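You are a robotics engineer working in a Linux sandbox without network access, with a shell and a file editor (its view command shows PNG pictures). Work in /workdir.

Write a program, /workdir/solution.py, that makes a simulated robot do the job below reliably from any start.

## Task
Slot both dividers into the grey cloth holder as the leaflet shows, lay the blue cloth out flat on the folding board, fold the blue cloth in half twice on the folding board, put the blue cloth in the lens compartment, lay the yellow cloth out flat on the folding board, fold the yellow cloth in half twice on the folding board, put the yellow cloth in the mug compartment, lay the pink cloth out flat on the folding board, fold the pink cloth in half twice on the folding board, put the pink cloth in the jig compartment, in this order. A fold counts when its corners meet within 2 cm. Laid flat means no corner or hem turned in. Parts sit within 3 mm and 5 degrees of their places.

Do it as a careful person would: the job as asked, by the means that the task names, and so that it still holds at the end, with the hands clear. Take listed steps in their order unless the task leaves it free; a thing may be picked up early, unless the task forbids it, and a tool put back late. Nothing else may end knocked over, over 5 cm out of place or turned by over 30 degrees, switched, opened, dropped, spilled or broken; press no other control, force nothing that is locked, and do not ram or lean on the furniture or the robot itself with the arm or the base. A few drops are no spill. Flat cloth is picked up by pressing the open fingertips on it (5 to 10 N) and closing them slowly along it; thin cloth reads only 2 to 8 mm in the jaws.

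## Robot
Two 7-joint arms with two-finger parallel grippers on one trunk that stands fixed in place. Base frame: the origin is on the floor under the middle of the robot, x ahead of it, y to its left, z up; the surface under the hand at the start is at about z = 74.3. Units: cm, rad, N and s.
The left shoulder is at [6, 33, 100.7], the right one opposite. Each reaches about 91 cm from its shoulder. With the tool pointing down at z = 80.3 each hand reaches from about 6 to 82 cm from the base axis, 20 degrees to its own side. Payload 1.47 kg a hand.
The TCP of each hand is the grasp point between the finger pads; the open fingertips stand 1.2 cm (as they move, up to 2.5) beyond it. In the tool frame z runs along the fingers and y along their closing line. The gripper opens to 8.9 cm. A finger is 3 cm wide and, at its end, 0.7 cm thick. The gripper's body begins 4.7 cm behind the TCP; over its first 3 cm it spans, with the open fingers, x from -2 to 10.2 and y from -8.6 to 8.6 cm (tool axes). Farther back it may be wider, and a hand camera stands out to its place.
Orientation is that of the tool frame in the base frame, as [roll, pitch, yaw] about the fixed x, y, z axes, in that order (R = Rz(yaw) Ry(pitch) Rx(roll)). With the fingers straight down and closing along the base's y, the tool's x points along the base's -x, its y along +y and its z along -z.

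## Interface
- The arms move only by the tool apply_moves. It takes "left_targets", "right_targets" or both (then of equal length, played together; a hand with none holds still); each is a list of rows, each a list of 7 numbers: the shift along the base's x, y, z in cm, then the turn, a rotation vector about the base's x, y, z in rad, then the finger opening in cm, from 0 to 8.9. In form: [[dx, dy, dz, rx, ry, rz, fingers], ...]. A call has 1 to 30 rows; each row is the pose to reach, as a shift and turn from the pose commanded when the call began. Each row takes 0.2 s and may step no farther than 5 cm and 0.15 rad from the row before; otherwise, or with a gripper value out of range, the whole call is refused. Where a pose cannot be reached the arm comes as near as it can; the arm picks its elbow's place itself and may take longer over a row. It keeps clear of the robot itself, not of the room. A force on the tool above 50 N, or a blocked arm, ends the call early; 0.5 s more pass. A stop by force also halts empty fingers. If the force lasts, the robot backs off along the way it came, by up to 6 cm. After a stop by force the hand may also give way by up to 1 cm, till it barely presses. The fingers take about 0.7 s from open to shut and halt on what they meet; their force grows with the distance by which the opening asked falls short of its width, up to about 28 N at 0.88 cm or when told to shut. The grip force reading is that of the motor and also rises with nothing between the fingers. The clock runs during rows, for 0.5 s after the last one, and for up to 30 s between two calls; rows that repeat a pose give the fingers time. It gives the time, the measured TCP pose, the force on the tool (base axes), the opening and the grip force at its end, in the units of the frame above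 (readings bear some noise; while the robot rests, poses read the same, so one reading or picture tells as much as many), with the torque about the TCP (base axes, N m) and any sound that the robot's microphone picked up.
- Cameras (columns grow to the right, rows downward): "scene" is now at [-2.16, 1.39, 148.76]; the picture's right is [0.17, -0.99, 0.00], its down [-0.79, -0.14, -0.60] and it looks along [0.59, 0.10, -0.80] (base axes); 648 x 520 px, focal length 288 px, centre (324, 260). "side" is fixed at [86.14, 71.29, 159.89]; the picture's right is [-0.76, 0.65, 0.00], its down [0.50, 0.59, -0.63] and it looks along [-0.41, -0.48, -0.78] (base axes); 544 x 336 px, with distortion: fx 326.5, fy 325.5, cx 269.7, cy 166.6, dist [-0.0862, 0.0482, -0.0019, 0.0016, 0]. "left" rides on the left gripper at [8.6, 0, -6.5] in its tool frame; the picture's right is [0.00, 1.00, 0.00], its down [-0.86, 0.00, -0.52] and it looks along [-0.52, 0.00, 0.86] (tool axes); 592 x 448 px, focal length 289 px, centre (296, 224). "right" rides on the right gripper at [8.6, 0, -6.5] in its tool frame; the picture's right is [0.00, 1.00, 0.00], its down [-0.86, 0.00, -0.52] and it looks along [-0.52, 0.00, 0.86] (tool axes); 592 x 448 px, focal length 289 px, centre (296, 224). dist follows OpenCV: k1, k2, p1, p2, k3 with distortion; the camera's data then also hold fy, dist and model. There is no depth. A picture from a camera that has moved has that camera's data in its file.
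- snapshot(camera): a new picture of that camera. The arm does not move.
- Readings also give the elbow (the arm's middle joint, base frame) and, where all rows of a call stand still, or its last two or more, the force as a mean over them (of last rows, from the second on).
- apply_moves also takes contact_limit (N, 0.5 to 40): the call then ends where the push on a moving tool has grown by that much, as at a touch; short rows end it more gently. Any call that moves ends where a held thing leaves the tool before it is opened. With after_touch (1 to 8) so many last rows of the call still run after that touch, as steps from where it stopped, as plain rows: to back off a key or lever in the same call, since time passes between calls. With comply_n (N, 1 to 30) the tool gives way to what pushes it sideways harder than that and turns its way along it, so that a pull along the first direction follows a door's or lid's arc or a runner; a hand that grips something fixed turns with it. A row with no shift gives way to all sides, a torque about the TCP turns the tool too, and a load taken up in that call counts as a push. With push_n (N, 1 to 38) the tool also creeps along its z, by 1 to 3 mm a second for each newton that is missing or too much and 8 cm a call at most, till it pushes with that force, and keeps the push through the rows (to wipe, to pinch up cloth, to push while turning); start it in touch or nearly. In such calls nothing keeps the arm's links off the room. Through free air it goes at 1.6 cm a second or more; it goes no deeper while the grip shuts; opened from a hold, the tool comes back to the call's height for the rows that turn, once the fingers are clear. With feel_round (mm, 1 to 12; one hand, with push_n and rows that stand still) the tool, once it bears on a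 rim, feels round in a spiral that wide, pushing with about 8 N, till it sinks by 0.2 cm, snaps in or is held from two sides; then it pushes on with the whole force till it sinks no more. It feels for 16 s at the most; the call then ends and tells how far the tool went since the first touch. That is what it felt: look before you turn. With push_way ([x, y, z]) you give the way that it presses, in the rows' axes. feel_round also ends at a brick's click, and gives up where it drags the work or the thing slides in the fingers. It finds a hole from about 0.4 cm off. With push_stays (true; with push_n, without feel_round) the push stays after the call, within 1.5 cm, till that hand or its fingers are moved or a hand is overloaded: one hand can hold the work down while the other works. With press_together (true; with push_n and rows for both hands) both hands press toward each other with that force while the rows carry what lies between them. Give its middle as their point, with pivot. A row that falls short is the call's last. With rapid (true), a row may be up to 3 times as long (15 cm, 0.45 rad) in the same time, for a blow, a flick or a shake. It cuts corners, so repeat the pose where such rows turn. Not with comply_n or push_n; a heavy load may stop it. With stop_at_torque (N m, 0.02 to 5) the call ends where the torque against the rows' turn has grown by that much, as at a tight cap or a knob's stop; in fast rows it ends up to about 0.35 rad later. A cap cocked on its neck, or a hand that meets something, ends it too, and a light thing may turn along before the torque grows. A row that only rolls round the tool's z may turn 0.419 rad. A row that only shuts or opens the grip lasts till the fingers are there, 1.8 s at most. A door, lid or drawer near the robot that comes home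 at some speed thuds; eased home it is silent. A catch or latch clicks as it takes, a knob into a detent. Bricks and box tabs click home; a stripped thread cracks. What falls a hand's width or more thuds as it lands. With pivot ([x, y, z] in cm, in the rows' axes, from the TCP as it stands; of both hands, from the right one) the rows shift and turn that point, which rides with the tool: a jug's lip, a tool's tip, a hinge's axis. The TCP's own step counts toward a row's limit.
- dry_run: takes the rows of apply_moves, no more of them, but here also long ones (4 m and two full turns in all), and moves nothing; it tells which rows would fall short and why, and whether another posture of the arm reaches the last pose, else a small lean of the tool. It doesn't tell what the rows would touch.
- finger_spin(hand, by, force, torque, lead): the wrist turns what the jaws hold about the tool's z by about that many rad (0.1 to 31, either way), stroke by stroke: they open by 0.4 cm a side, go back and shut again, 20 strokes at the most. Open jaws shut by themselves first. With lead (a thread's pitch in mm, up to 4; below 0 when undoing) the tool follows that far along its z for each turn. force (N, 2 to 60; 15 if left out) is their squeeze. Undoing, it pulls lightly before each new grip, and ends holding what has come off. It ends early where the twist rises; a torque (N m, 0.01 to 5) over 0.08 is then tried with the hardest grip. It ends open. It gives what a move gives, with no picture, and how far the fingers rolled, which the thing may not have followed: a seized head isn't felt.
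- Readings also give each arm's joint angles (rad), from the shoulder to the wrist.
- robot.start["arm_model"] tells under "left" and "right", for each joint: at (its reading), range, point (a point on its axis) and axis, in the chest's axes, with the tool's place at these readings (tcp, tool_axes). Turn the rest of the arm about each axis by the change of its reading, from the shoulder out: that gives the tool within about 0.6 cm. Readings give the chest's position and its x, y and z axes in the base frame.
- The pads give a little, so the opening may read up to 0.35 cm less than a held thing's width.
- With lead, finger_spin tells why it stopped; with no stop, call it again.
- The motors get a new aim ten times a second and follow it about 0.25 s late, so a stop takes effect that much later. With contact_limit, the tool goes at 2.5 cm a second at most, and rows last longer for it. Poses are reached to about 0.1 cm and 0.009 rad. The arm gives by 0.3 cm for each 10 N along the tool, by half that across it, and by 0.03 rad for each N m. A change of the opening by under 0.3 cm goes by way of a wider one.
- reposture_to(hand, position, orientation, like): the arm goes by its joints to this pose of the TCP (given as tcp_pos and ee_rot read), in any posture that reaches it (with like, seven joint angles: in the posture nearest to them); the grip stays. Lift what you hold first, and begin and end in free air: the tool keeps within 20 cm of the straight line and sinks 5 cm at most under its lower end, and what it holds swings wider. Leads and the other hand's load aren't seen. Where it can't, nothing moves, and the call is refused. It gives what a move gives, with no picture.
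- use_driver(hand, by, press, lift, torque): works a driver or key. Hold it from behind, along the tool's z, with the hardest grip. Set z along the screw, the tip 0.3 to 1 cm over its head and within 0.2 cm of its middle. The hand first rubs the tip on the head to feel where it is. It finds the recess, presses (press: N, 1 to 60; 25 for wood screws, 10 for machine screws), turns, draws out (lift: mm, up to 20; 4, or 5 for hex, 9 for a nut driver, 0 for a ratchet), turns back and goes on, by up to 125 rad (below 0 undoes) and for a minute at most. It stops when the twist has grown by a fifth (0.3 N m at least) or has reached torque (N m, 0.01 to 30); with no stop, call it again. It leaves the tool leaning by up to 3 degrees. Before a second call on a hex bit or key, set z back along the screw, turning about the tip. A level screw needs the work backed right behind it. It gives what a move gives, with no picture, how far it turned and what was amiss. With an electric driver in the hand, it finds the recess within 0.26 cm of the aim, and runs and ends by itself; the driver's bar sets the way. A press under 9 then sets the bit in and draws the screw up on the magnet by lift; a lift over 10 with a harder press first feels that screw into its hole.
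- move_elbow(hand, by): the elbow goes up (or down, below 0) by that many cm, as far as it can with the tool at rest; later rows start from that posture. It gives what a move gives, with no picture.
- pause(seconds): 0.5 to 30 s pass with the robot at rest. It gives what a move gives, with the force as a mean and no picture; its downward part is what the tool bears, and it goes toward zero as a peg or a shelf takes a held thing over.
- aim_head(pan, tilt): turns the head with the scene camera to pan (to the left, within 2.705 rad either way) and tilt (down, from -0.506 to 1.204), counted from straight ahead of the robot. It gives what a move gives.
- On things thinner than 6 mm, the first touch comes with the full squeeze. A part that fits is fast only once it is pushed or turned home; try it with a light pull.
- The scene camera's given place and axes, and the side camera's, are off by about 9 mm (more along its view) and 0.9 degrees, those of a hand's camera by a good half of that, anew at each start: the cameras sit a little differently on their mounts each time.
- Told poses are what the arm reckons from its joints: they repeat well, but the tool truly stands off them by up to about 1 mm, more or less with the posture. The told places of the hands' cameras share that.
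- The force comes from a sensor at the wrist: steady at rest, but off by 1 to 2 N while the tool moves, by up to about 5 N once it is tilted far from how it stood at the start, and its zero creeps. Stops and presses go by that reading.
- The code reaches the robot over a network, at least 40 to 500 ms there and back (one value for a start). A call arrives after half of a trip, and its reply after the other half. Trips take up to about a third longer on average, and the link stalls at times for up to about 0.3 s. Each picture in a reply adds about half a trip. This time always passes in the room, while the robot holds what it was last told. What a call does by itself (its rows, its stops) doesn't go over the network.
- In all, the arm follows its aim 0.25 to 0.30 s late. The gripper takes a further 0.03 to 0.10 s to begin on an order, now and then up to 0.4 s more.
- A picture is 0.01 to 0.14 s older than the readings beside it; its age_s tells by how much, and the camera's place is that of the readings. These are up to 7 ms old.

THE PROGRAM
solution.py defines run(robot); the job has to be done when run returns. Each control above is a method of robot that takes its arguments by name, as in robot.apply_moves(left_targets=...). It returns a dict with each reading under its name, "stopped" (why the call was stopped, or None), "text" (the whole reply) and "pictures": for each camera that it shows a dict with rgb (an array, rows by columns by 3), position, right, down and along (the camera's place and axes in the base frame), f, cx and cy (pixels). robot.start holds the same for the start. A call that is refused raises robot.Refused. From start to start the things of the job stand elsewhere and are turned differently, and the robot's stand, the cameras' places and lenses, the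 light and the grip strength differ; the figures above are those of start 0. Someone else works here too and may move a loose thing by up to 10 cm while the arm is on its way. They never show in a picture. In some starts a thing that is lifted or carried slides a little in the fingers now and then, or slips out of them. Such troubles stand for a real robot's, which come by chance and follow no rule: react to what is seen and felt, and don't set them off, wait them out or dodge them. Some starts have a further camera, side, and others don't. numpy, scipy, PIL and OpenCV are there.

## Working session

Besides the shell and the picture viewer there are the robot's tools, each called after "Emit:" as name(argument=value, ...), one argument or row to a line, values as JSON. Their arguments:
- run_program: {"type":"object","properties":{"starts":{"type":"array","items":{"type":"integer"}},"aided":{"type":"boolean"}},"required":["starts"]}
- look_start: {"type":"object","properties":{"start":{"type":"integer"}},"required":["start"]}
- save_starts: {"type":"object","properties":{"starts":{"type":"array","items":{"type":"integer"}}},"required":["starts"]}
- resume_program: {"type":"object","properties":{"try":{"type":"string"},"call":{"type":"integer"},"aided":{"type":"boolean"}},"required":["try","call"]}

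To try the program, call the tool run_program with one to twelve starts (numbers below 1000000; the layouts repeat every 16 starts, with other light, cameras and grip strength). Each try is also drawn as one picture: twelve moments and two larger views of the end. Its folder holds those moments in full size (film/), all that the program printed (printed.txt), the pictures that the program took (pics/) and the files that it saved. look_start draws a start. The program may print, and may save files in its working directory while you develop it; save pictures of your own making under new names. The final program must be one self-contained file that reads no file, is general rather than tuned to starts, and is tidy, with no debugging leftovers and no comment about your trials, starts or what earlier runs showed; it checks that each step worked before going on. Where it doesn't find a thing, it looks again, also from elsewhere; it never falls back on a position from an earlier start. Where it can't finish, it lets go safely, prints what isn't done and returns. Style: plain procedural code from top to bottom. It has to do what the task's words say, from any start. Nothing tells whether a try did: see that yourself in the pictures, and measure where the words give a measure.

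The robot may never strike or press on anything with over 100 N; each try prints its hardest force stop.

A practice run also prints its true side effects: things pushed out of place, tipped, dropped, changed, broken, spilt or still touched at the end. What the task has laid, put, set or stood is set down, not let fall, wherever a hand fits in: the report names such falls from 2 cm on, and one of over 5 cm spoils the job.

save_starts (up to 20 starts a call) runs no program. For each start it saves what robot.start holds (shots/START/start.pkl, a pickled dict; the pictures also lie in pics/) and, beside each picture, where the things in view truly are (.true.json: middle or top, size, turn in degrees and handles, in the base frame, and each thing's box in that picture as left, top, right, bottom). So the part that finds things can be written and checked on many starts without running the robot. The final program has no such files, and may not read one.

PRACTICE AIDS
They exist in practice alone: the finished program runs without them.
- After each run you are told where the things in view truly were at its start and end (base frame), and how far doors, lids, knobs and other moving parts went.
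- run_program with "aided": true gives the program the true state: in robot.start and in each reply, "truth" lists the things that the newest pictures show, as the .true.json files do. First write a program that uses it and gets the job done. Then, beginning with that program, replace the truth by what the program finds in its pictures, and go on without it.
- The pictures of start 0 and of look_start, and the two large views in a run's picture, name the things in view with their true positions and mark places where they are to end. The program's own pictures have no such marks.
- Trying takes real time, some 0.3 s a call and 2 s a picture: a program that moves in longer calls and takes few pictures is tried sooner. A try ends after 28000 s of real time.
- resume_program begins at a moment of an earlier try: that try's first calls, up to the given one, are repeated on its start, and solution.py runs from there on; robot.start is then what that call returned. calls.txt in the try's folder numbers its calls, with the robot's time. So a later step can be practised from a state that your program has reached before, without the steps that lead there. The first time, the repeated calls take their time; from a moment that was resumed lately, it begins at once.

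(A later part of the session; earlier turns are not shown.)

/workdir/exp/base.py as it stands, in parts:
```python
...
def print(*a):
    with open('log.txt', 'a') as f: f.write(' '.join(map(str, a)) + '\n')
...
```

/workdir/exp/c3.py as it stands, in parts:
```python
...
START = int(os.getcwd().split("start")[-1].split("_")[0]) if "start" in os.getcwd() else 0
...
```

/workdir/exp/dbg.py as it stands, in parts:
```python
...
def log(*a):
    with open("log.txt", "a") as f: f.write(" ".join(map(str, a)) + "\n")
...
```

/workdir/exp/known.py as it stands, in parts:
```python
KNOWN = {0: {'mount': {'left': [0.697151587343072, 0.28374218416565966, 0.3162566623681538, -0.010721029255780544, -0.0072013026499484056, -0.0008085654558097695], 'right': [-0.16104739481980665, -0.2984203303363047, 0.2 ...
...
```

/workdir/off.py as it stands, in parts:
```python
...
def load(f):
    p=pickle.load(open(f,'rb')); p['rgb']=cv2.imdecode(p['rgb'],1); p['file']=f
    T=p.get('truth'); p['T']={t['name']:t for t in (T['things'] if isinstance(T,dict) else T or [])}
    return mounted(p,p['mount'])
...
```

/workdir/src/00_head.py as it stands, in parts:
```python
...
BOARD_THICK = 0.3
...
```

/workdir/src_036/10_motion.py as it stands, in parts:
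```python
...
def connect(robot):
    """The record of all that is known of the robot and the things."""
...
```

```bash
cd /workdir && cat src/30_survey.py src/40_dividers.py
```

```text
# ---------------------------------------------------------------- board and holder

def thin_lines(view):
    """Per pixel, how much brighter it is than a dark, grey ground close around it."""
    grey = cv2.GaussianBlur(view["rgb"].astype(np.float32).mean(axis=2), (0, 0), 0.7)
    ground = cv2.morphologyEx(grey, cv2.MORPH_OPEN, np.ones((7, 7)))
    return (grey - ground) / (ground + 10)


def find_board(view, z):
    """The folding board's frame, from its white grid, or None."""
    points = level_grid((5, -90), (100, 90), z, 4)
    lines, _ = resample(view, thin_lines(view), points)
    lines = cv2.GaussianBlur(np.minimum(lines, 0.12), (0, 0), 1.2)[::2, ::2]
    patch = level_grid((-20, -20), (20.1, 20.1), 0, 2)
    best, frame = 0.7, None
    for yaw in np.radians(np.arange(-44, 46, 2)):
        local = np.abs(into_frame(np.array([0, 0, 0, yaw]), patch.reshape(-1, 3))[:, :2])
        off = np.minimum(local, np.abs(local - GRID)).min(axis=1)
        inside = local.max(axis=1) < GRID + 1
        pattern = np.exp(-(off / 0.6) ** 2) * inside
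        pattern = (pattern - pattern[inside].mean()) * inside
        pattern = (pattern / pattern[pattern > 0].sum() / 0.04).reshape(patch.shape[:2])
        _, score, _, (i, j) = cv2.minMaxLoc(cv2.filter2D(lines, -1, pattern, borderType=cv2.BORDER_CONSTANT))
        if score > best:
            best, frame = score, np.append(points[2 * j, 2 * i], yaw)
    return frame


def board_crossings(view, frame):
    """The crossings of the board's white lines, as pairs of place on the board and pixel."""
    lines = thin_lines(view)
    across = np.arange(-0.9, 0.91, 0.03)
    along = np.concatenate([np.arange(-11.5, -1, 0.1), np.arange(1.1, 11.55, 0.1)])
    fitted = {}
    for axis, place in itertools.product((0, 1), (-GRID, 0, GRID)):
        local = np.zeros((len(along), len(across), 3))
        local[..., axis], local[..., 1 - axis] = np.meshgrid(place + across, along)
        strip, seen = resample(view, lines, from_frame(frame, local.reshape(-1, 3)).reshape(local.shape))
        strip = gaussian_filter1d(strip.reshape(-1, 7, len(across)).mean(axis=1), 2, axis=1)
        good = seen.reshape(len(strip), -1).all(axis=1) & (strip.max(axis=1) - np.median(strip, axis=1) > 0.06)
        weight = np.maximum(strip - 0.6 * strip.max(axis=1, keepdims=True), 0) + 1e-9
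        found, at = weight @ across / weight.sum(axis=1), along.reshape(-1, 7).mean(axis=1)
        for slack in (0.4, 0.15, 0.06, 0.06):
            if good.sum() < 17:
                break
            line = np.polyfit(at[good], found[good], 1)
            good &= np.abs(np.polyval(line, at) - found) < slack
        else:
            fitted[axis, place] = line + [0, place]
    pairs = []
    for x, y in itertools.product((-GRID, 0, GRID), repeat=2):
        if (0, x) in fitted and (1, y) in fitted:
            (a, b), (c, d) = fitted[0, x], fitted[1, y]
            crossing = np.append(np.linalg.solve([[1, -a], [-c, 1]], [b, d]), 0)
            pairs.append(((x, y, 0), project(view, from_frame(frame, crossing))))
    return pairs


def find_labels(view, z):
    """The middles of the coloured labels on the holder's floor that this view shows whole."""
    found = {}
    for colour in LABELS:
        for outline in patches(colourfulness(view, colour) > (0.42 if colour == "yellow" else 0.3), 60):
            if not in_picture(view, outline).all():
                continue
            hull = cv2.convexHull(on_level(view, outline, z)[:, :2].astype(np.float32))
            short, long = sorted(cv2.minAreaRect(hull)[1])
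            if abs(short - 4) < 0.9 and abs(long - 10) < 1 and cv2.contourArea(hull) > 0.85 * short * long:
                found[colour] = np.append(middle_of(hull), z)
    return found


def holder_frame(labels):
    """The holder's frame from two or three of its labels, or None if they do not fit it."""
    if len(labels) < 2:
        return None
    seen = np.array(list(labels.values()))
    own = np.array([LABELS[colour] for colour in labels])
    a, b = (own - own.mean(axis=0)) @ [1, 1j, 0], (seen - seen.mean(axis=0)) @ [1, 1j, 0]
    frame = np.array([0, 0, 0, np.angle(np.vdot(a, b))])
    frame[:3] = (seen - from_frame(frame, own)).mean(axis=0)
    return frame if np.abs(seen - from_frame(frame, own)).max() < 1.0 else None


def calibrate(job, sightings):
    """Fit both hand cameras' mounts and the frames of board and holder to all sightings."""
    def unpack(x):
        mounts = {"left": x[:6], "right": x[6:12]}
        return mounts, {"board": np.insert(x[12:15], 2, job["board"][2]), "holder": x[15:19]}

    def misfit(x):
        mounts, frames = unpack(x)
        errors = [x[:12] / np.tile([0.6, 0.6, 0.6, 0.012, 0.012, 0.012], 2) * 1.5]
        for picture, thing, pairs in sightings:
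            own, pixels = map(np.array, zip(*pairs))
            errors.append((project(mounted(picture, mounts), from_frame(frames[thing], own)) - pixels).ravel())
        return np.concatenate(errors)

    first = np.concatenate([np.zeros(12), job["board"][[0, 1, 3]], job["holder"]])
    fit = least_squares(misfit, first, loss="soft_l1", x_scale="jac")
    job["mount"], frames = unpack(fit.x)
    job.update(frames)
    return np.median(np.abs(fit.fun[12:]))


def parked(job, hand):
    """A pose that leaves the board to the other hand and in view of the head."""
    place = from_frame(job["board"], [-3, 36 * SIDE[hand], 30])
    return pose(place, place[2], azimuth(job, hand, place), opening=WIDE)


def park(job, hands=HANDS):
    ways = {h: parked(job, h) for h in hands}
    ways = {h: q for h, q in ways.items() if np.linalg.norm((q - job["pose"][h])[:3]) > 2}
    if ways:
        move(job, ways)
    for hand in hands:
        untwist(job, hand)


def head_search(job, finder):
    """What the finder makes of the head's picture, turning the head if need be, or None."""
    found = finder(look(job, "scene"))
    if found is None:
        first = job["reply"]["head pan, tilt"]
        for pan in (0.45, -0.45, 0.9, -0.9):
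            job["robot"].aim_head(pan=first[0] + pan, tilt=first[1])
            found = finder(look(job, "scene"))
            if found is not None:
                break
        job["robot"].aim_head(pan=first[0], tilt=first[1])
    return found


def hand_search(job, finder, places):
    """What the finder makes of a close look at one of these places, or None."""
    for place in places:
        hand = min(HANDS, key=lambda h: np.linalg.norm(parked(job, h)[:3] - place))
        park(job, [OTHER[hand]])
        found = finder(look_at(job, hand, place, 46))
        if found is not None:
            return found
    return None


def locate_board(job):
    def finder(view):
        return find_board(view, WORK_LEVEL)

    for _ in range(3):
        job["board"] = head_search(job, finder)
        if job["board"] is not None:
            return
        move(job, {h: changed(job["pose"][h], by=(0, 15 * SIDE[h], 0)) for h in HANDS})
    raise Unfinished("the folding board is not to be seen")


def locate_holder(job):
    def finder(view):
        return holder_frame(find_labels(view, job["board"][2]))

    job["holder"] = head_search(job, finder)
    if job["holder"] is None:
        job["holder"] = hand_search(job, finder, from_frame(job["board"], [[0, y, 0] for y in (-35, -50, 35)]))
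    if job["holder"] is None:
        raise Unfinished("the cloth holder is not to be seen")


def views_round(job, hand, frame, height):
    """Looks at a place from both sides with the hand turned alike, and from above with it turned."""
    ahead = azimuth(job, hand, frame)
    for swing, aside in ((-1.3, 0), (0, -12), (0, 12), (1.3, 0)):
        target = frame[:3] + np.append(aside * heading(ahead + np.pi / 2), 0)
        yield look_at(job, hand, target, height, ahead + swing, -0.1 * heading(ahead + swing))


def front_edge(job, pictures):
    """Where the table ends in front of the board: the place along the board's x at which the brightness jumps."""
    local = level_grid((-28, -14), (-BOARD / 2 - 0.7, 14), -BOARD_THICK, 10)
    points = from_frame(job["board"], local.reshape(-1, 3)).reshape(local.shape)
    jumps = 0
    for picture in pictures:
        grey, seen = resample(mounted(picture, job["mount"]), picture["rgb"].astype(np.float32).mean(axis=2), points)
        jumps += (np.diff(grey, axis=1) * (seen[:, 1:] & seen[:, :-1])).sum(axis=0)
    return local[0, np.abs(gaussian_filter1d(jumps, 1)).argmax(), 0] + 0.05


def survey(job):
    """Find board and holder, feel the board's height and calibrate the hand cameras on them."""
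    locate_board(job)
    park(job)
    locate_holder(job)
    sightings = []
    job["level"] = {}
    for hand in HANDS:
        park(job, [OTHER[hand]])
        for view in views_round(job, hand, job["board"], 38):
            seen = find_board(view, job["board"][2])
            if seen is not None and np.linalg.norm(seen - job["board"]) < 7:
                job["board"] = seen
                sightings.append((view, "board", board_crossings(view, seen)))
        move(job, {hand: within_reach(job, hand, pose(job["board"], job["board"][2] + 3, job["pose"][hand][3] - 0.7))})
        touch_down(job, hand, job["board"][2] - 3, step=0.45)
        job["level"][hand] = job["pose"][hand][2]
        rise(job, [hand], job["level"][hand] + 15)
    for view in views_round(job, "right", job["holder"], 30):
        labels = find_labels(view, job["holder"][2])
        sightings.append((view, "holder", [(LABELS[c], project(view, labels[c])) for c in labels]))
    job["board"][2] = np.mean(list(job["level"].values()))
    job["table"] = job["board"][2] - BOARD_THICK
    if calibrate(job, [s for s in sightings if s[2]]) > 2:
        raise Unfinished("the views of board and holder do not agree")
    job["front"] = front_edge(job, [picture for picture, thing, _ in sightings if thing == "board"])


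# ---------------------------------------------------------------- dividers

def find_divider(view, colour, z, slack):
    """The middle and yaw of a divider's top edge, if it is seen whole near this height, or None."""
    points = level_grid(view["eye"][:2] - (40, 95), view["eye"][:2] + 95, z, 3)
    strength = colourfulness(view, colour) / (0.55 if colour == "orange" else 0.3)
    strength = cv2.morphologyEx(strength, cv2.MORPH_CLOSE, np.ones((5, 5)))
    for outline in patches(resample(view, strength, points)[0] > 1, 100):
        rough = points[outline[:, 1], outline[:, 0], :2]
        short, long = sorted(cv2.minAreaRect(rough.astype(np.float32))[1])
        if short > 8 or abs(long - DIVIDER_LENGTH) > slack + 3:
            continue
        fine = level_grid(rough.min(axis=0) - 1, rough.max(axis=0) + 1, z, 20)
        outline = patches(resample(view, strength, fine)[0] > 1, 0)[0]
        edge = fine[outline[:, 1], outline[:, 0], :2] - view["eye"][:2]
        along = np.linalg.svd(edge - edge.mean(axis=0), full_matrices=False)[2][0]
        away = np.array([-along[1], along[0]])
        away *= np.sign(edge.mean(axis=0) @ away)
        u, v = edge @ along, edge @ away
        far = (v > v.mean()) & (np.abs(u - u.mean()) < 13)
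        for limit in (0.4, 0.2, 0.1):
            line = np.polyfit(u[far], v[far], 1)
            off = np.abs(np.polyval(line, u) - v)
            far = off < max(limit * slack, np.percentile(off, 5))
        ends = u[off < 0.4 * slack]
        if far.sum() < 400 or abs(np.ptp(ends) - DIVIDER_LENGTH) > slack:
            continue
        mid = (ends.min() + ends.max()) / 2
        middle = view["eye"][:2] + mid * along + (np.polyval(line, mid) - DIVIDER_THICK / 2) * away
        return np.array([*middle, z, bearing(along + line[0] * away)])
    return None


def divider_view(job, hand, frame):
    """A close look at a divider, from a little before its face."""
    facing = wrapped(frame[3] + np.pi / 2, azimuth(job, hand, frame), np.pi)
    return look_at(job, hand, frame[:3] - np.append(5 * heading(facing), 0), 30, facing, 0.17 * heading(facing))


def edge_grip(top, yaw, offset, lean, pitch=0.0):
    """The pose that holds an upright divider by its top edge, some way back from its middle."""
    along = np.append(heading(yaw), 0)
    axes = Rotation.from_rotvec(pitch * along).as_matrix() @ tool_axes(pose(top, 0, yaw, lean * along))
    return pose_of(top[:3] - offset * along - [0, 0, 2.6 - lean], axes, yaw, 0)


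def plan_divider(job, frame, seat):
    """Hand, grip and seated pose for a divider, with the hand as upright as its reach allows."""
    def comfortable(hand, q):
        return 21 < stretch(job, hand, q) < ARM_LENGTH - 1.2 and abs(q[3] - azimuth(job, hand, q)) < 2.5

    def yaws(hand, place):
        ahead = azimuth(job, hand, place)
        return sorted((wrapped(place[3] + flip, ahead) for flip in (0, np.pi)), key=lambda yaw: abs(yaw - ahead))

    holds = itertools.product(HANDS, (3.5, 5, 6.5, 8, 9.5), np.arange(0, 0.61, 0.1), np.arange(-8, 9) * 0.03)
    for hand, offset, lean, pitch in sorted(holds, key=lambda h: 3 * SIDE[h[0]] + h[1] / 6 + 2 * h[2] + 90 * h[3] ** 2):
        pairs = itertools.product(yaws(hand, frame), yaws(hand, seat))
        for yaw, seat_yaw in sorted(pairs, key=lambda pair: round(abs(pair[0] - pair[1]) / 1.5)):
            grip, seated = edge_grip(frame, yaw, offset, lean, pitch), edge_grip(seat, seat_yaw, offset, lean)
            if comfortable(hand, grip) and comfortable(hand, dipped(seated, seat, DIP, 0)):
                return hand, grip, seated
    raise Unfinished("it stands out of reach")


def holds_divider(job, hand):
    return abs(job["reply"][hand + "_opening"] - DIVIDER_THICK) < 0.25


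def dipped(q, seat, tilt, depth):
    """A seated pose, raised and tipped so that the divider's near end is this deep under the rim."""
    along = np.append(heading(q[3]), 0)
    corner = seat[:3] - DIVIDER_LENGTH / 2 * along - [0, 0, DIVIDER_HEIGHT]
    turn = Rotation.from_rotvec(tilt * np.cross(along, [0, 0, 1]))
    tip = corner + turn.apply(q[:3] - corner) + [0, 0, DIVIDER_HEIGHT - depth]
    return pose_of(tip, turn.as_matrix() @ tool_axes(q), q[3], 0)


def fetch_divider(job, hand, grip, seated, seat):
    """Pick the divider up and bring it over its slots. True if it is still held there."""
    park(job, [OTHER[hand]])
    ready = changed(grip, opening=2.4)
    move(job, {hand: [changed(ready, by=(*-4 * heading(azimuth(job, hand, grip)), 11)), changed(ready, by=(0, 0, 4))]})
    if not move(job, {hand: ready}, step=1, contact_limit=6):
        return False
    set_fingers(job, [hand], 0, 3)
    if not holds_divider(job, hand):
        return False
    move(job, {hand: changed(grip, by=(0, 0, 2.5))}, step=0.8)
    along = heading(seated[3])
    offset, lean = (seat - seated[:4])[:2] @ along, seated[4:6] @ along
    over = [edge_grip(seat + [0, 0, 6.5, 0], yaw, offset, lean) for yaw in np.linspace(grip[3], seated[3], 6)]
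    move(job, {hand: [changed(grip, z=over[0][2]), *over]}, step=3.5)
    return holds_divider(job, hand)


def pitching_torque(job, hand):
    """The torque on the hand that would turn a held divider in its own plane."""
    return np.array(job["reply"][hand + "_ft_torque"]) @ tool_axes(job["pose"][hand])[:, 1]


def insert_divider(job, hand, seated, seat):
    """Dip the near end into its slot, keep it against the wall and lower the far end into the other."""
    back = -np.append(heading(seated[3]), 0)
    first = changed(dipped(seated, seat, DIP, 1.1), by=-0.3 * back)
    move(job, {hand: changed(first, by=(0, 0, 2.2))}, step=0.7, hold=2)
    free = pitching_torque(job, hand)
    move(job, {hand: first}, step=0.5, hold=2)
    if abs(pitching_torque(job, hand) - free) > 0.24:
        return False
    if move(job, {hand: changed(first, by=1.2 * back)}, step=0.06, contact_limit=3):
        return False
    shift = (job["pose"][hand] - first)[:3] @ back - 0.3
    level = changed(dipped(seated, seat, 0, 1.3), by=(shift + 0.12) * back)
    move(job, {hand: level}, step=0.2, turn=0.012, push_n=3, push_way=back.tolist())
    level = changed(job["pose"][hand], by=-0.06 * back)
    move(job, {hand: changed(level, z=seated[2] - 0.3)}, step=0.3, comply_n=1.5, contact_limit=12)
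    return holds_divider(job, hand) and job["pose"][hand][2] < seated[2] + 0.9


def let_divider_go(job, hand):
    set_fingers(job, [hand], 2.4, 3)
    rise(job, [hand], job["pose"][hand][2] + 4, step=1.5)


def stand_on_board(job, hand, seated, seat):
    """Stand the held divider on the folding board, from where it can be picked up anew."""
    along = heading(seated[3])
    offset, lean = (seat - seated[:4])[:2] @ along, seated[4:6] @ along
    yaw = wrapped(job["board"][3] + np.pi / 2, azimuth(job, hand, job["board"]), np.pi)
    rise(job, [hand], seated[2] + 9, step=0.8)
    way = [edge_grip(seat + [0, 0, 9, 0], a, offset, lean) for a in np.linspace(seated[3], yaw, 6)]
    stood = edge_grip(job["board"] + [0, 0, DIVIDER_HEIGHT, 0], yaw, offset, lean)
    move(job, {hand: [*way, changed(stood, by=(0, 0, 9)), changed(stood, by=(0, 0, 3))]})
    touch_down(job, hand, stood[2] - 1, force=9)


def pressed_home(job, seat):
    """Press on both ends of a divider. True if they are both level with the holder's rim."""
    yaw = wrapped(seat[3] + np.pi / 2, azimuth(job, "right", seat), np.pi)
    rise(job, ["right"], seat[2] + 6)
    for end in (-13, 13):
        over = within_reach(job, "right", pose(seat[:2] + end * heading(seat[3]), seat[2] + 6, yaw))
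        move(job, {"right": [over, changed(over, z=seat[2] + 1.2)]})
        top = touch_down(job, "right", seat[2] - 0.7, force=8)
        rise(job, ["right"], seat[2] + 6)
        if top is None or top > seat[2] + 0.22:
            return False
    return True


def sits_in_slots(job, colour, seat):
    frame = find_divider(divider_view(job, "right", seat), colour, seat[2], 1.5)
    if frame is None:
        return False
    askew = abs(wrapped(frame[3] - seat[3], 0, np.pi)) * DIVIDER_LENGTH / 2
    return abs(into_frame(seat, frame[:3])[1]) + askew < 0.55 and pressed_home(job, frame)


def locate_divider(job, colour):
    """Where a divider stands, from a close look, or None."""
    top = job["board"][2] + DIVIDER_HEIGHT

    def finder(view):
        return find_divider(view, colour, top, 5)

    park(job)
    frame = head_search(job, finder)
    if frame is None:
        places = from_frame(job["board"], [[16, 0, 0], [16, -20, 0], [16, 20, 0]])
        frame = hand_search(job, finder, [*places, job["holder"][:3]])
    for _ in range(3):
        if frame is None:
            break
        view = divider_view(job, "right", frame)
        close = find_divider(view, colour, top, 1.5)
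        if close is not None and np.linalg.norm((close - frame)[:2]) < 5:
            return close
        frame = finder(view)
    return None


def slot_divider(job, colour):
    home = job["holder"] + [0, 0, 0, SLOTS[colour]]
    home[2] = job["level"]["right"] + HOLDER_FLOOR + DIVIDER_HEIGHT
    for aside, askew in ((0, 0), (0, 0), (0, 1), (0, -1), (1, 0), (-1, 0), (0, 0), (0, 0)):
        frame = locate_divider(job, colour)
        if frame is None:
            continue
        seat = home + [*0.25 * aside * heading(home[3] + np.pi / 2), 0, 0.015 * askew]
        hand, grip, seated = plan_divider(job, frame, seat)
        inserted = fetch_divider(job, hand, grip, seated, seat) and insert_divider(job, hand, seated, seat)
        if not inserted and holds_divider(job, hand):
            stand_on_board(job, hand, seated, seat)
        let_divider_go(job, hand)
        rise(job, [hand], home[2] + 8)
        if inserted:
            park(job, ["left"])
            if sits_in_slots(job, colour, seat):
                return
    raise Unfinished("it would not go into its slots")
```

```bash
cd /workdir && cat src_036/60_fold.py; cat exp/dbg.py exp/e13.py res.py ed.py
```

```text
# ---------------------------------------------------------------- folding and stowing

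def edge_towards(figure, direction):
    """The figure's corners, beginning with the two of the side that faces a direction."""
    middles = (figure + np.roll(figure, -1, axis=0)) / 2 - figure.mean(axis=0)
    return np.roll(figure, -np.argmax([unit(middle) @ heading(direction) for middle in middles]), axis=0)


def rolled(job, hold, xy, z, roll, opening=0.0):
    """The pose with the lower fingertip at a place and the fingers pointing forward by the roll.

    A hold is the side to which the camera stands out and the angle by which the wrist leans to the left."""
    side, pitch = hold
    turn = Rotation.from_euler("xyz", [-pitch, -roll, job["board"][3]]).as_matrix()
    shorter = FINGER_LINK - np.sqrt(FINGER_LINK ** 2 - (opening / 2 - 0.9) ** 2)
    middle = np.append(xy, z) + turn @ [np.sign(roll) * opening / 2, 0, -shorter]
    return pose_of(middle, turn @ tool_axes(pose(xy, z, side * np.pi / 2)), job["board"][3] + side * np.pi / 2, opening)


def scoop(job, points, hold):
    """Grip the cloth flat where it hangs over the table's edge: one finger lifts it from below, the other shuts on it."""
    ways = {}
    for hand, point in points.items():
        over = job["front"] - on_board(job, point)[0]
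        under = min(over - 0.4, 1.45)
        low = 1.5 * np.sin(hold[1]) - (under - 0.05) / np.tan(SCOOP_ROLL)
        room = np.clip(point[0] - PLATFORM - 3, 0, 1)
        course = [(7, 6), (-0.4, 3), (-0.9, 1.2), (-0.4, -room), (under - 0.05, low - room), (under, 0.6), (V["adv"] - 0.4, 0.9), (V["adv"], 1.0)]
        ways[hand] = [rolled(job, hold, point + x * heading(job["board"][3]), job["table"] + z, SCOOP_ROLL, opening)
                      for (x, z), opening in zip(course, [V["wide"]] * 7 + [0])]

    def take(*steps, **options):
        return move(job, {h: [way[i] for i in steps] for h, way in ways.items()}, **options)

    if take(0, 1):
        take(2, 3, 4, step=0.5, contact_limit=8)
        if take(5, 6, step=0.5, contact_limit=8) and take(7, step=0.4, hold=2) and holds_cloth(job, points):
            snap(job, points, "scoop")
            return True
        snap(job, points, "missed")
        take(6, 2, 1, step=0.5)
    take(0)
    return False


def grip_at_edge(job, colour, outline, side, aside, shares, hold, layers):
    """Slide the side that faces a direction out over the table's edge, and grip it at these shares of its length.

    Gives the cloth's corners, with the two that droop reckoned from the far ones, or None."""
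    a, b, c, d = edge_towards(quadrangle(outline), side)
    left, right = np.linalg.norm(a - d), np.linalg.norm(b - c)
    if layers == 1:
        left = right = max(left, right)
    lengthwise = layers == 2
    inside = 12.0 if lengthwise else 6.8
    goal = board_point(job, job["front"] - V["over"] + inside, aside)
    for _ in range(6):
        outward = bearing(a + b - c - d) if lengthwise else bearing(c - d) - np.pi / 2
        turn = wrapped(job["board"][3] + np.pi - outward)
        point = (a + b) / 2 - inside * heading(outward)
        log("@edge", rnd(turn), rnd(goal - point), rnd(on_board(job, [a, b, c, d]), 1))
        if abs(turn) < 0.05 * layers and np.all(np.abs(on_board(job, goal) - on_board(job, point)) < (0.35, 1.5)):
            park(job, [h for h in HANDS if h not in shares])
            V["fig"] = rnd(on_board(job, [a, b, c, d]))
            if scoop(job, {h: a + share * (b - a) for h, share in shares.items()}, hold):
                mark(job, colour, "pinched")
                return a, b, c, d
            mark(job, colour, "missed")
        else:
            shove(job, point, outward + (not lengthwise) * np.pi / 2, goal, turn)
        outline = find_cloth(job, colour, goal + (left / 2 - inside) * heading(job["board"][3]), 42, 0.2 * layers)
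        mark(job, colour, "shoved")
        a, b, c, d = edge_towards(quadrangle(outline), job["board"][3] + np.pi)
        if max(abs(np.linalg.norm(a - d) - left), abs(np.linalg.norm(b - c) - right)) > 3.5:
            break
        a, b = d + left * unit(a - d), c + right * unit(b - c)
    return None


def slip_out(job, goals, hold, z, roll, travel):
    """Raise the upper fingers and draw the lower ones out from under the edge."""
    back = -np.sign(roll) * heading(job["board"][3])
    move(job, {h: rolled(job, hold, goal, z, roll, 2.4) for h, goal in goals.items()}, step=0.3, hold=2)
    snap(job, goals, "open")
    move(job, {h: [rolled(job, hold, goal + travel * back, z + 0.3, roll, 2.4),
                   rolled(job, hold, goal + (travel + 0.5) * back, z + 5, roll * 0.7, 2.4)] for h, goal in goals.items()}, step=0.8)
    snap(job, goals, "out")
    move(job, {h: rolled(job, hold, goal, z + 11, 0, 2.4) for h, goal in goals.items()})


def fold_over(job, colour, outline, side, aside, shares, hold, layers):
    """Take the side that faces a direction at the table's edge and lay it on the opposite one."""
    figure = grip_at_edge(job, colour, outline, side, aside, shares, hold, layers)
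    if figure is None:
        raise Unfinished("no grip")
    a, b, c, d = figure
    ahead = heading(job["board"][3])
    low, flap = V["low%d" % layers], V["flap%d" % layers]
    goals, ways = {}, {}
    for hand, share in shares.items():
        start = a + share * (b - a) + V["adv"] * ahead
        goals[hand] = (c + d) / 2 + (share - 0.5) * np.linalg.norm(b - a) * unit(c - d) - flap * ahead
        if layers == 2:
            goals[hand] = c + (1 - share) * np.linalg.norm(b - a) * unit(d - c) - flap * ahead
        ways[hand] = [rolled(
            job, hold, start + (goals[hand] - start) * (t / 2 + (1 - np.cos(np.pi * t)) / 4),
            job["board"][2] + 0.9 + (low - 0.9) * t + V["arc"] * np.sin(np.pi * t), SCOOP_ROLL - t * (SCOOP_ROLL + V["lean"]))
            for t in np.linspace(0, 1, 13)[1:]]
    move(job, ways, step=1.6)
    mark(job, colour, "held"); snap(job, goals, "held")
    slip_out(job, goals, hold, job["board"][2] + low, -V["lean"], V["out"])


def corner_in_view(job, hand, colour, guess, outward):
    """The tip of the corner that points that way near a place."""
    view = look(job, hand)
    points = level_grid(guess - 6, guess + 6, job["board"][2] + 0.2, 10)
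    covered = cv2.medianBlur(resample(view, cloth_share(view, colour), points)[0], 3) > 0.5
    found = points[covered, :2]
    return found[(found @ heading(outward)).argmax()] if len(found) else guess


def fold_by_lifting(job, colour, outline):
    """Lift the flat cloth by its near corners, lay its lower half down and bring those corners back on to its end."""
    ahead = job["board"][3]
    a, b, c, d = edge_towards(quadrangle(outline), ahead + np.pi)
    inset, flap = V["inset1"], V["bite1"] - 0.85
    grips, inward = edge_grips(job, outline, a, b, inset, V["bite1"])
    if not take_edge(job, colour, outline, grips, inward, 0):
        return
    hang, front = CLOTH - flap, job["front"]
    draw_out(job, inward, np.linalg.norm(a - b) - 2 * inset, [
        (0, hang + 4), (front - 1.5, hang + 3), (front - 1.5, hang - 3), (front + 9, hang - 8), (hang - 13.6, 6.5),
        (4, hang - 14), (0, hang - 14), (flap - 8, 5)])
    corners = {h: board_point(job, -12, SIDE[h] * CLOTH / 2) for h in HANDS}
    for back, height in ((1.6, 2.6), (0, 0.9)):
        corners = {h: corner_in_view(job, h, colour, corners[h], ahead + SIDE[h] * 0.75 * np.pi) for h in HANDS}
        V.update({"seen_" + h: rnd(corners[h] - job["board"][:2]) for h in HANDS})
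        mark(job, colour, "servo")
        move(job, {h: reaching(job, h, pose(
            corners[h] + (flap + back) * heading(ahead) - SIDE[h] * (inset - 0.5) * heading(ahead + np.pi / 2),
            job["board"][2] + height, job["pose"][h][3])) for h in HANDS}, step=1.0, hold=1)
    mark(job, colour, "held")
    for hand in HANDS:
        open_on_cloth(job, hand, ahead, roll=V["roll1"])
    clear_cloth(job, HANDS)


def midline(job):
    """Where the robot's middle lies across the board."""
    return on_board(job, np.mean(list(job["shoulder"].values()), axis=0))[1]


def left_hold(job, aside):
    """The left hand's hold at a place across the board, leaning away from the right arm."""
    return -1, np.arcsin(np.clip((midline(job) - aside - 8) / HAND_LENGTH, 0, 0.6))


def fold_once(job, colour, outline):
    """Fold the flat cloth in half. The direction in which its hems then face."""
    ahead = job["board"][3]
    side = 1 if midline(job) > 0 else -1
    aside = np.clip(midline(job) - 4.7 * side, -4, 3)
    if abs(midline(job) - aside) > 12:
        fold_by_lifting(job, colour, outline)
        return ahead + np.pi
    fold_over(job, colour, outline, ahead + np.pi, aside, {"left": 0.15, "right": 0.85}, (side, 0), 1)
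    return ahead


def fold_again(job, colour, outline, hems):
    aside = np.clip(midline(job) + 8, -8, 8)
    fold_over(job, colour, outline, hems - np.pi / 2, aside, {"left": V["share2"]}, left_hold(job, aside), 2)


def stow(job, colour, outline):
    ahead = heading(job["board"][3])
    aside = np.clip(on_board(job, middle_of(outline))[1], midline(job) - 11, midline(job) + 11)
    hold = 1, 0
    figure = grip_at_edge(job, colour, outline, job["board"][3] + V["side3"], aside, {"right": V["share3"]}, hold, 4)
    if figure is not None:
        a, b, c, d = figure
        point = a + V["share3"] * (b - a)
        centre = from_frame(job["holder"], LABELS[colour])
        way = 1 if np.linalg.norm((centre - job["shoulder"]["right"])[:2]) < 46 else -1
        goal = centre[:2] + point - (a + b) / 2 + way * (5.7 - 2.7) * ahead
        hang = CLOTH / 2 - 2.2
        course = [(hang - 2.5, hang + 7, 0), (hang - 2.5, hang + 1.5, 0.1), (hang / 2, hang * 0.75, 0.75 * V["lean3"]), (1.5, 4.5, V["lean3"]), (0, V["low3"], V["lean3"])]
        move(job, {"right": [rolled(job, hold, point + 5 * ahead, centre[2] + 7, 0.4), rolled(job, hold, point + 11 * ahead, centre[2] + hang + 7, 0)]}, step=1.6)
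        mark(job, colour, "held"); snap(job, ["right"], "up")
        poses = [rolled(job, hold, goal - way * x * ahead, centre[2] + z, -way * roll) for x, z, roll in course]
        move(job, {"right": poses[:1]}, step=2.5, hold=2)
        move(job, {"right": poses[1:3]}, step=1.2)
        mark(job, colour, "held"); snap(job, ["right"], "in")
        move(job, {"right": poses[3:]}, step=1.2)
        mark(job, colour, "held"); snap(job, ["right"], "held")
        slip_out(job, {"right": goal}, hold, centre[2] + V["low3"], -way * V["lean3"], 1.8)
import time, pickle, builtins
def log(*a):
    with open("log.txt", "a") as f: f.write(" ".join(map(str, a)) + "\n")
def rnd(a, n=2): return np.round(np.asarray(a, float), n).tolist()
DBG = {"n": 0, "truth": None, "calls": 0}
_send = send
def send(job, rows, **options):
    import inspect
    t = time.time()
    r = _send(job, rows, **options)
    DBG["truth"] = r.get("truth") or DBG["truth"]; DBG["calls"] += 1
    who = ">".join([f.function for f in inspect.stack(0)[1:5] if f.function not in ("move", "g", "<module>", "_run_code", "_run_module_as_main")][:2][::-1])
    s = f"  #{DBG['calls']} [{who}] t={r['time']}"
    for h in rows:
        s += f" | {h[0]} {rnd(job['pose'][h][:6])} F={r[h+'_wrist_force']} o={r[h+'_opening']} g={r[h+'_grasp_force']}"
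        if DBG.get("joints"): s += f" T={r[h+'_ft_torque']} j={rnd(r[h+'_joint angles'])}"
    extra = [l[:170] for l in r["text"].split("\n") if not l.startswith(("time", "stops so far", "left_", "right_", "chest", "head pan", "left joints", "right joints"))]
    extra = ["TOUCH" if "changed by as much as was asked" in e else "!! " + e for e in extra]
    log(s, *extra)
    if DBG.get('show'): show(DBG['show'])
    return r
_photo = photo
def photo(job, camera):
    r = job["robot"].snapshot(camera=camera); DBG["calls"] += 1
    p = dict(r["pictures"][camera], camera=camera)
    DBG["truth"] = r.get("truth") or DBG["truth"]
    DBG["n"] += 1
    p["id"] = DBG["n"]
    d = dict(p, truth=r.get("truth"), mount={h: m.copy() for h, m in job["mount"].items()}, pose={h: q.copy() for h, q in job["pose"].items()}, tag=DBG.get("tag"),
             known={k: job[k] for k in ("board", "holder", "shoulder", "tint") if k in job})
    d["rgb"] = cv2.imencode(".png", p["rgb"])[1]
    pickle.dump(d, open(f"p{DBG['n']:03d}.pkl", "wb"))
    log(f"  #{DBG['calls']} photo p{DBG['n']:03d} {camera} {DBG.get('tag')}")
    return p
def truth(name):
    T = DBG["truth"]
    for t in (T["things"] if isinstance(T, dict) else T or []):
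        if t["name"] == name: return t
def show(name):
    t = truth(name)
    log("   TRUTH", name, None if t is None else {k: t[k] for k in t if k not in ("name", "box", "size")})
def short(r):
    if isinstance(r, np.ndarray): return rnd(r) if r.size < 20 else r.shape
    if isinstance(r, (float, np.floating)): return round(float(r), 2)
    if isinstance(r, np.bool_): return bool(r)
    if isinstance(r, (tuple, list)): return [short(x) for x in r[:6]]
    if isinstance(r, dict): return "view" if "rgb" in r else "job" if "robot" in r else {k: short(x) for k, x in r.items()}
    return r
def traced(*names):
    for name in names:
        def wrap(f, name):
            def g(*a, **k):
                old = DBG.get("tag"); DBG["tag"] = name
                try: r = f(*a, **k)
                finally: DBG["tag"] = old
                log("@" + name, *[x for x in a if isinstance(x, str)], "->", str(short(r)).replace(",", "").replace("'", "")[:300]); return r
            return g
        globals()[name] = wrap(globals()[name], name)
def layout():
    return int(np.argmin(np.linalg.norm(np.array([[50.0, 13.5, 42.8, 45.5], [50.0, -1.5, 42.3, 26.6], [40.0, -21.5, 33.3, 11.3], [50.0, 13.5, 42.8, 45.9], [45.0, -6.5, 35.3, 20.9], [45.0, 3.5, 35.7, 30.3], [50.0, 3.5, 42.0, 37.3], [45.0, -1.5, 37.6, 30.0], [45.0, 3.5, 39.4, 35.0], [45.0, 3.5, 37.0, 34.0], [45.0, 3.5, 38.0, 36.1], [45.0, 3.5, 36.4, 34.9], [50.0, 13.5, 40.8, 45.5], [40.0, -31.5, 34.0, 3.1], [50.0, 8.5, 44.8, 41.0], [55.0, 3.5, 50.0, 34.2]]) - (truth("folding board")["top"][:2] + truth("blue cloth")["centre"][:2]), axis=1)))
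def run(robot):
    job = resumed(robot); b = job["board"]; c = "blue"; job["front"] = -19.0; DBG["joints"] = 1
    stage("L", c); o = find_cloth(job, c, b[:2])
    e = min(edges_of(o), key=lambda e: e["flaw"] + 5 * (not in_both_hands_reach(job, e))); mark(job, c, "spread"); spread(job, c, o, e, 0)
    o = find_cloth(job, c, b[:2]); mark(job, c, "end")
    stage("F1", c); fold_once(job, c, o)
    o = find_cloth(job, c, b[:2] - [2, 0], 38, 0.5); mark(job, c, "end")
    stage("F2", c); fold_again(job, c, o)
    o = find_cloth(job, c, job["pose"]["left"][:2] - [4, -4], 30, 0.8); mark(job, c, "end")
    stage("S", c); stow(job, c, o)
    o = find_cloth(job, c, from_frame(job["holder"], LABELS[c])[:2], 30, 0.8); mark(job, c, "end")
# python3 res.py 018_start2 ... -> exp/known.py with calibration per start
import sys,pickle,glob,numpy as np
K={}
for d in sys.argv[1:]:
    p=pickle.load(open(sorted(glob.glob(f'runs/{d}/p[0-9]*.pkl'))[-1],'rb'))
    K[int(d.split('start')[-1])]=dict(mount={h:m.tolist() for h,m in p['mount'].items()},board=p['known']['board'].tolist(),holder=p['known']['holder'].tolist())
open('exp/known.py','w').write('KNOWN = '+repr(K)+'''
RUN = int(os.getcwd().split("/")[-1].split("_")[0]) if "runs" in os.getcwd() else 0
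def resumed(robot):
    job = connect(robot); k = KNOWN[START]
    job["mount"] = {h: np.array(m) for h, m in k["mount"].items()}
    job["board"], job["holder"] = np.array(k["board"]), np.array(k["holder"])
    job["table"] = job["board"][2] - BOARD_THICK; job["level"] = {h: job["board"][2] for h in HANDS}; job["hem"] = job["board"][3]; job["others"] = []
    return job
''')
import re,glob
def sub(name, new):
    for path in glob.glob('/workdir/src/*.py'):
        s=open(path).read()
        m=re.search(r'^def '+name+r'\(.*?(?=^def |^# -----|\Z)', s, re.S|re.M)
        if m:
            open(path,'w').write(s[:m.start()]+(new.strip('\n')+'\n\n\n' if new.strip() else '')+s[m.end():]); return
    raise KeyError(name)
def rep(old, new):
    hits=[p for p in glob.glob('/workdir/src/*.py') for _ in range(open(p).read().count(old))]
    assert len(hits)==1,(old,hits)
    s=open(hits[0]).read(); open(hits[0],'w').write(s.replace(old,new))
```

```bash
cd /workdir && cp -r src src_038 && cat > kn.py <<'E'
# exp/known.py from the @known lines of all runs
import glob,json
K={}
for f in sorted(glob.glob('runs/*/log.txt')):
    for l in open(f):
        if l.startswith('@known'):
            K[int(f.split('start')[-1].split('/')[0].split('_')[0])]=json.loads(l[7:]); break
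open('exp/known.py','w').write('KNOWN = '+repr(K)+'''
def resumed(robot):
    job = connect(robot); k = KNOWN[START]
    job["mount"] = {h: np.array(m) for h, m in k["mount"].items()}
    job["board"], job["holder"] = np.array(k["board"]), np.array(k["holder"])
    job["table"] = job["board"][2] - BOARD_THICK; job["level"] = k["level"]; job["front"] = k["front"]; job["others"] = []
    return job
''')
print(sorted(K))
E
python3 kn.py; grep -n "open_on_cloth" runs/038_start14/log.txt | head -24 | cut -c1-220; python3 - <<'E'
import pickle,glob
p=pickle.load(open(sorted(glob.glob('/workdir/runs/038_start14/p[0-9]*.pkl'))[-1],'rb'))
T=p['truth']
for t in (T['things'] if isinstance(T,dict) else T):
    if 'cloth' in t['name']: print(t)
E
nproc; cat all.py
```

```text
[0, 1, 2, 4, 5, 6, 7, 9, 10, 13, 14, 15]
128:  #126 [lay_hem>open_on_cloth] t=301.6 | l [58.67, 18.45, 74.71, 1.57, 0.01, 0.0] F=[0.3, -0.1, 0.0] o=0.25 g=22.6 T=[0.02, 0.0, 0.0] j=[0.0, 0.54, 0.29, 1.94, -0.24, 0.69, 2.01]
129:  #127 [open_on_cloth>touch_down] t=302.9 | l [58.69, 18.45, 74.63, 1.57, 0.01, 0.0] F=[-0.1, 0.2, 1.1] o=0.25 g=22.7 T=[-0.01, -0.02, -0.01] j=[0.0, 0.55, 0.28, 1.93, -0.24, 0.68, 2.01] TOUCH
130:  #128 [open_on_cloth>work_fingers] t=305.5 | l [60.68, 18.47, 74.41, 1.57, 0.01, 0.0] F=[-0.9, -0.1, 3.0] o=4.09 g=0.9 T=[0.05, 0.1, 0.0] j=[0.01, 0.6, 0.27, 1.84, -0.24, 0.72, 1.99]
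131:  #129 [lay_hem>open_on_cloth] t=306.6 | r [58.73, -1.42, 74.83, -1.57, 0.01, -0.0] F=[-0.3, -0.2, 0.4] o=0.25 g=22.9 T=[0.03, -0.07, 0.0] j=[0.52, 0.72, 0.03, 1.6, -0.04, 0.82, 2.14]
132:  #130 [open_on_cloth>touch_down] t=308.0 | r [58.74, -1.4, 74.7, -1.57, 0.01, -0.0] F=[-0.3, -0.3, 1.2] o=0.25 g=22.7 T=[0.02, -0.08, -0.01] j=[0.52, 0.72, 0.03, 1.6, -0.04, 0.82, 2.14] TOUCH
133:  #131 [open_on_cloth>work_fingers] t=310.7 | r [60.68, -1.43, 74.43, -1.57, 0.01, -0.0] F=[-0.8, 0.3, 2.5] o=4.0 g=0.8 T=[-0.01, 0.01, -0.02] j=[0.5, 0.78, 0.03, 1.5, -0.04, 0.85, 2.12]
163:  #161 [lay_hem>open_on_cloth] t=390.4 | l [58.66, 17.36, 74.75, 1.57, 0.02, 0.0] F=[0.0, 0.4, 0.1] o=0.25 g=22.6 T=[-0.06, -0.01, -0.01] j=[0.52, 0.54, -0.24, 1.92, 0.19, 0.68, 1.73]
164:  #162 [open_on_cloth>touch_down] t=391.8 | l [58.73, 17.34, 74.65, 1.57, 0.02, 0.0] F=[0.4, -0.2, 1.2] o=0.25 g=23.3 T=[0.03, -0.01, -0.01] j=[0.52, 0.55, -0.24, 1.92, 0.19, 0.68, 1.73] TOUCH
165:  #163 [open_on_cloth>work_fingers] t=394.4 | l [60.69, 17.4, 74.53, 1.57, 0.01, -0.0] F=[-0.4, 0.0, 2.4] o=4.03 g=0.2 T=[-0.02, -0.01, 0.01] j=[0.5, 0.6, -0.24, 1.83, 0.2, 0.72, 1.72]
166:  #164 [lay_hem>open_on_cloth] t=395.6 | r [58.66, -0.29, 74.74, -1.57, 0.01, 0.0] F=[-0.2, -0.1, -0.1] o=0.25 g=22.7 T=[0.04, -0.07, -0.02] j=[0.54, 0.73, 0.02, 1.57, -0.02, 0.83, 2.14]
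167:  #165 [open_on_cloth>touch_down] t=396.9 | r [58.69, -0.31, 74.56, -1.57, 0.01, 0.0] F=[-0.1, 0.0, 0.5] o=0.25 g=22.8 T=[0.02, -0.06, -0.02] j=[0.54, 0.74, 0.02, 1.57, -0.02, 0.82, 2.14] TOUCH
168:  #166 [open_on_cloth>work_fingers] t=399.6 | r [60.63, -0.28, 74.45, -1.57, 0.01, 0.0] F=[-1.0, 0.2, 2.5] o=4.0 g=0.5 T=[0.0, 0.05, -0.02] j=[0.53, 0.79, 0.02, 1.47, -0.02, 0.87, 2.12]
198:  #196 [lay_hem>open_on_cloth] t=489.1 | l [58.65, 16.93, 74.75, 1.57, 0.01, -0.0] F=[-0.2, 0.3, 0.4] o=0.25 g=22.8 T=[-0.04, -0.07, 0.0] j=[0.25, 0.53, 0.05, 1.92, -0.05, 0.68, 1.9]
199:  #197 [open_on_cloth>touch_down] t=490.5 | l [58.66, 16.92, 74.7, 1.57, 0.01, -0.0] F=[-0.1, 0.2, 1.1] o=0.25 g=23.0 T=[0.0, -0.04, 0.0] j=[0.25, 0.53, 0.05, 1.92, -0.05, 0.68, 1.9] TOUCH
200:  #198 [open_on_cloth>work_fingers] t=493.1 | l [60.65, 16.96, 74.55, 1.57, 0.01, -0.0] F=[-0.5, -0.3, 2.4] o=4.03 g=0.8 T=[0.02, 0.08, 0.01] j=[0.24, 0.59, 0.05, 1.83, -0.05, 0.71, 1.88]
201:  #199 [lay_hem>open_on_cloth] t=494.2 | r [58.65, 0.13, 74.77, -1.57, 0.01, 0.0] F=[-0.4, 0.0, -0.2] o=0.19 g=22.7 T=[0.0, -0.09, -0.01] j=[0.56, 0.74, 0.0, 1.56, -0.01, 0.83, 2.14]
202:  #200 [open_on_cloth>touch_down] t=495.7 | r [58.73, 0.16, 74.58, -1.57, 0.01, 0.0] F=[0.0, 0.1, 0.8] o=0.19 g=23.6 T=[0.0, -0.07, -0.01] j=[0.56, 0.74, 0.0, 1.56, -0.01, 0.83, 2.14] TOUCH
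203:  #201 [open_on_cloth>work_fingers] t=498.3 | r [60.67, 0.14, 74.45, -1.57, 0.02, 0.0] F=[-1.2, 0.1, 2.4] o=4.0 g=0.1 T=[-0.02, -0.08, -0.01] j=[0.55, 0.8, -0.0, 1.47, -0.01, 0.86, 2.12]
230:  #227 [lay_hem>open_on_cloth] t=560.1 | l [45.24, 22.26, 75.02, 1.57, -0.01, 0.0] F=[0.2, -1.1, 0.8] o=0.25 g=23.0 T=[-0.04, 0.03, 0.0] j=[-0.09, 0.19, 0.35, 2.47, -0.12, 0.52, 1.92]
231:  #228 [open_on_cloth>touch_down] t=561.5 | l [45.27, 22.26, 74.74, 1.57, -0.01, 0.0] F=[0.0, -0.9, 1.7] o=0.25 g=22.8 T=[-0.02, 0.02, 0.0] j=[-0.09, 0.2, 0.34, 2.47, -0.13, 0.51, 1.93] TOUCH
232:  #229 [open_on_cloth>work_fingers] t=564.2 | l [43.22, 22.33, 74.55, 1.57, -0.01, 0.0] F=[0.5, 0.4, 1.4] o=4.03 g=0.3 T=[0.0, -0.05, 0.0] j=[-0.09, 0.15, 0.35, 2.54, -0.11, 0.48, 1.93]
233:  #230 [lay_hem>open_on_cloth] t=565.3 | r [45.12, -0.98, 74.94, -1.57, -0.01, -0.0] F=[-0.1, -0.1, -0.3] o=0.93 g=22.8 T=[0.03, -0.03, 0.0] j=[0.55, 0.43, 0.14, 2.09, -0.09, 0.64, 2.32]
234:  #231 [open_on_cloth>touch_down] t=566.9 | r [45.21, -0.9, 74.65, -1.57, -0.01, -0.0] F=[-0.2, 0.3, 1.0] o=0.87 g=23.0 T=[0.0, -0.08, -0.01] j=[0.55, 0.44, 0.14, 2.09, -0.09, 0.63, 2.32] TOUCH
235:  #232 [open_on_cloth>work_fingers] t=569.5 | r [43.15, -0.97, 74.5, -1.57, -0.01, 0.0] F=[0.6, -0.1, 1.9] o=4.03 g=0.9 T=[0.03, -0.08, -0.03] j=[0.56, 0.4, 0.15, 2.16, -0.09, 0.6, 2.34]
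{'name': 'blue cloth', 'centre': [44.5, -18.7, 75.2], 'corners': [[38.4, -12.2, 75.7], [38.4, -25.1, 75.3], [51.2, -24.4, 75.8], [49.8, -11.6, 74.5]], 'top_z': 77.1, 'own_corners': [[51.1, -12.8, 74.5], [49.8, -11.6, 74.5], [50.5, -13.9, 74.8], [49.6, -14.3, 75.0]], 'lies_open': 0.26}
{'name': 'yellow cloth', 'centre': [43.8, -35.7, 75.2], 'corners': [[36.7, -41.9, 75.8], [49.0, -42.1, 75.7], [50.6, -30.6, 75.4], [37.7, -29.4, 74.5]], 'top_z': 76.6, 'own_corners': [[37.9, -30.9, 74.6], [38.1, -31.4, 74.5], [38.3, -30.4, 75.0], [37.7, -29.4, 74.5]], 'lies_open': 0.26}
{'name': 'pink cloth', 'centre': [35.3, 0.0, 75.1], 'corners': [[29.0, 4.8, 74.6], [30.0, -4.4, 74.0], [41.9, -3.3, 75.8], [41.0, 5.4, 75.9]], 'top_z': 76.9, 'own_corners': [[29.0, 4.8, 74.6], [27.8, 2.5, 74.0], [29.4, 2.0, 73.8], [29.7, 4.2, 74.5]], 'lies_open': 0.19}
2
from off import *
# all.py dir cols scale [tagregex]
ims=[label(np.ascontiguousarray(np.clip(255*(p['rgb'][...,::-1]/255.)**0.8,0,255).astype(np.uint8)),f"{p['id']} {p['tag']}") for d in glob.glob('runs/'+sys.argv[1]+'*') for p in loadall(d) if p['camera']!='scene' and re.search(sys.argv[4] if len(sys.argv)>4 else '',p['tag'] or '')]
mont(ims,'view/a.png',int(sys.argv[2]),float(sys.argv[3]))
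```

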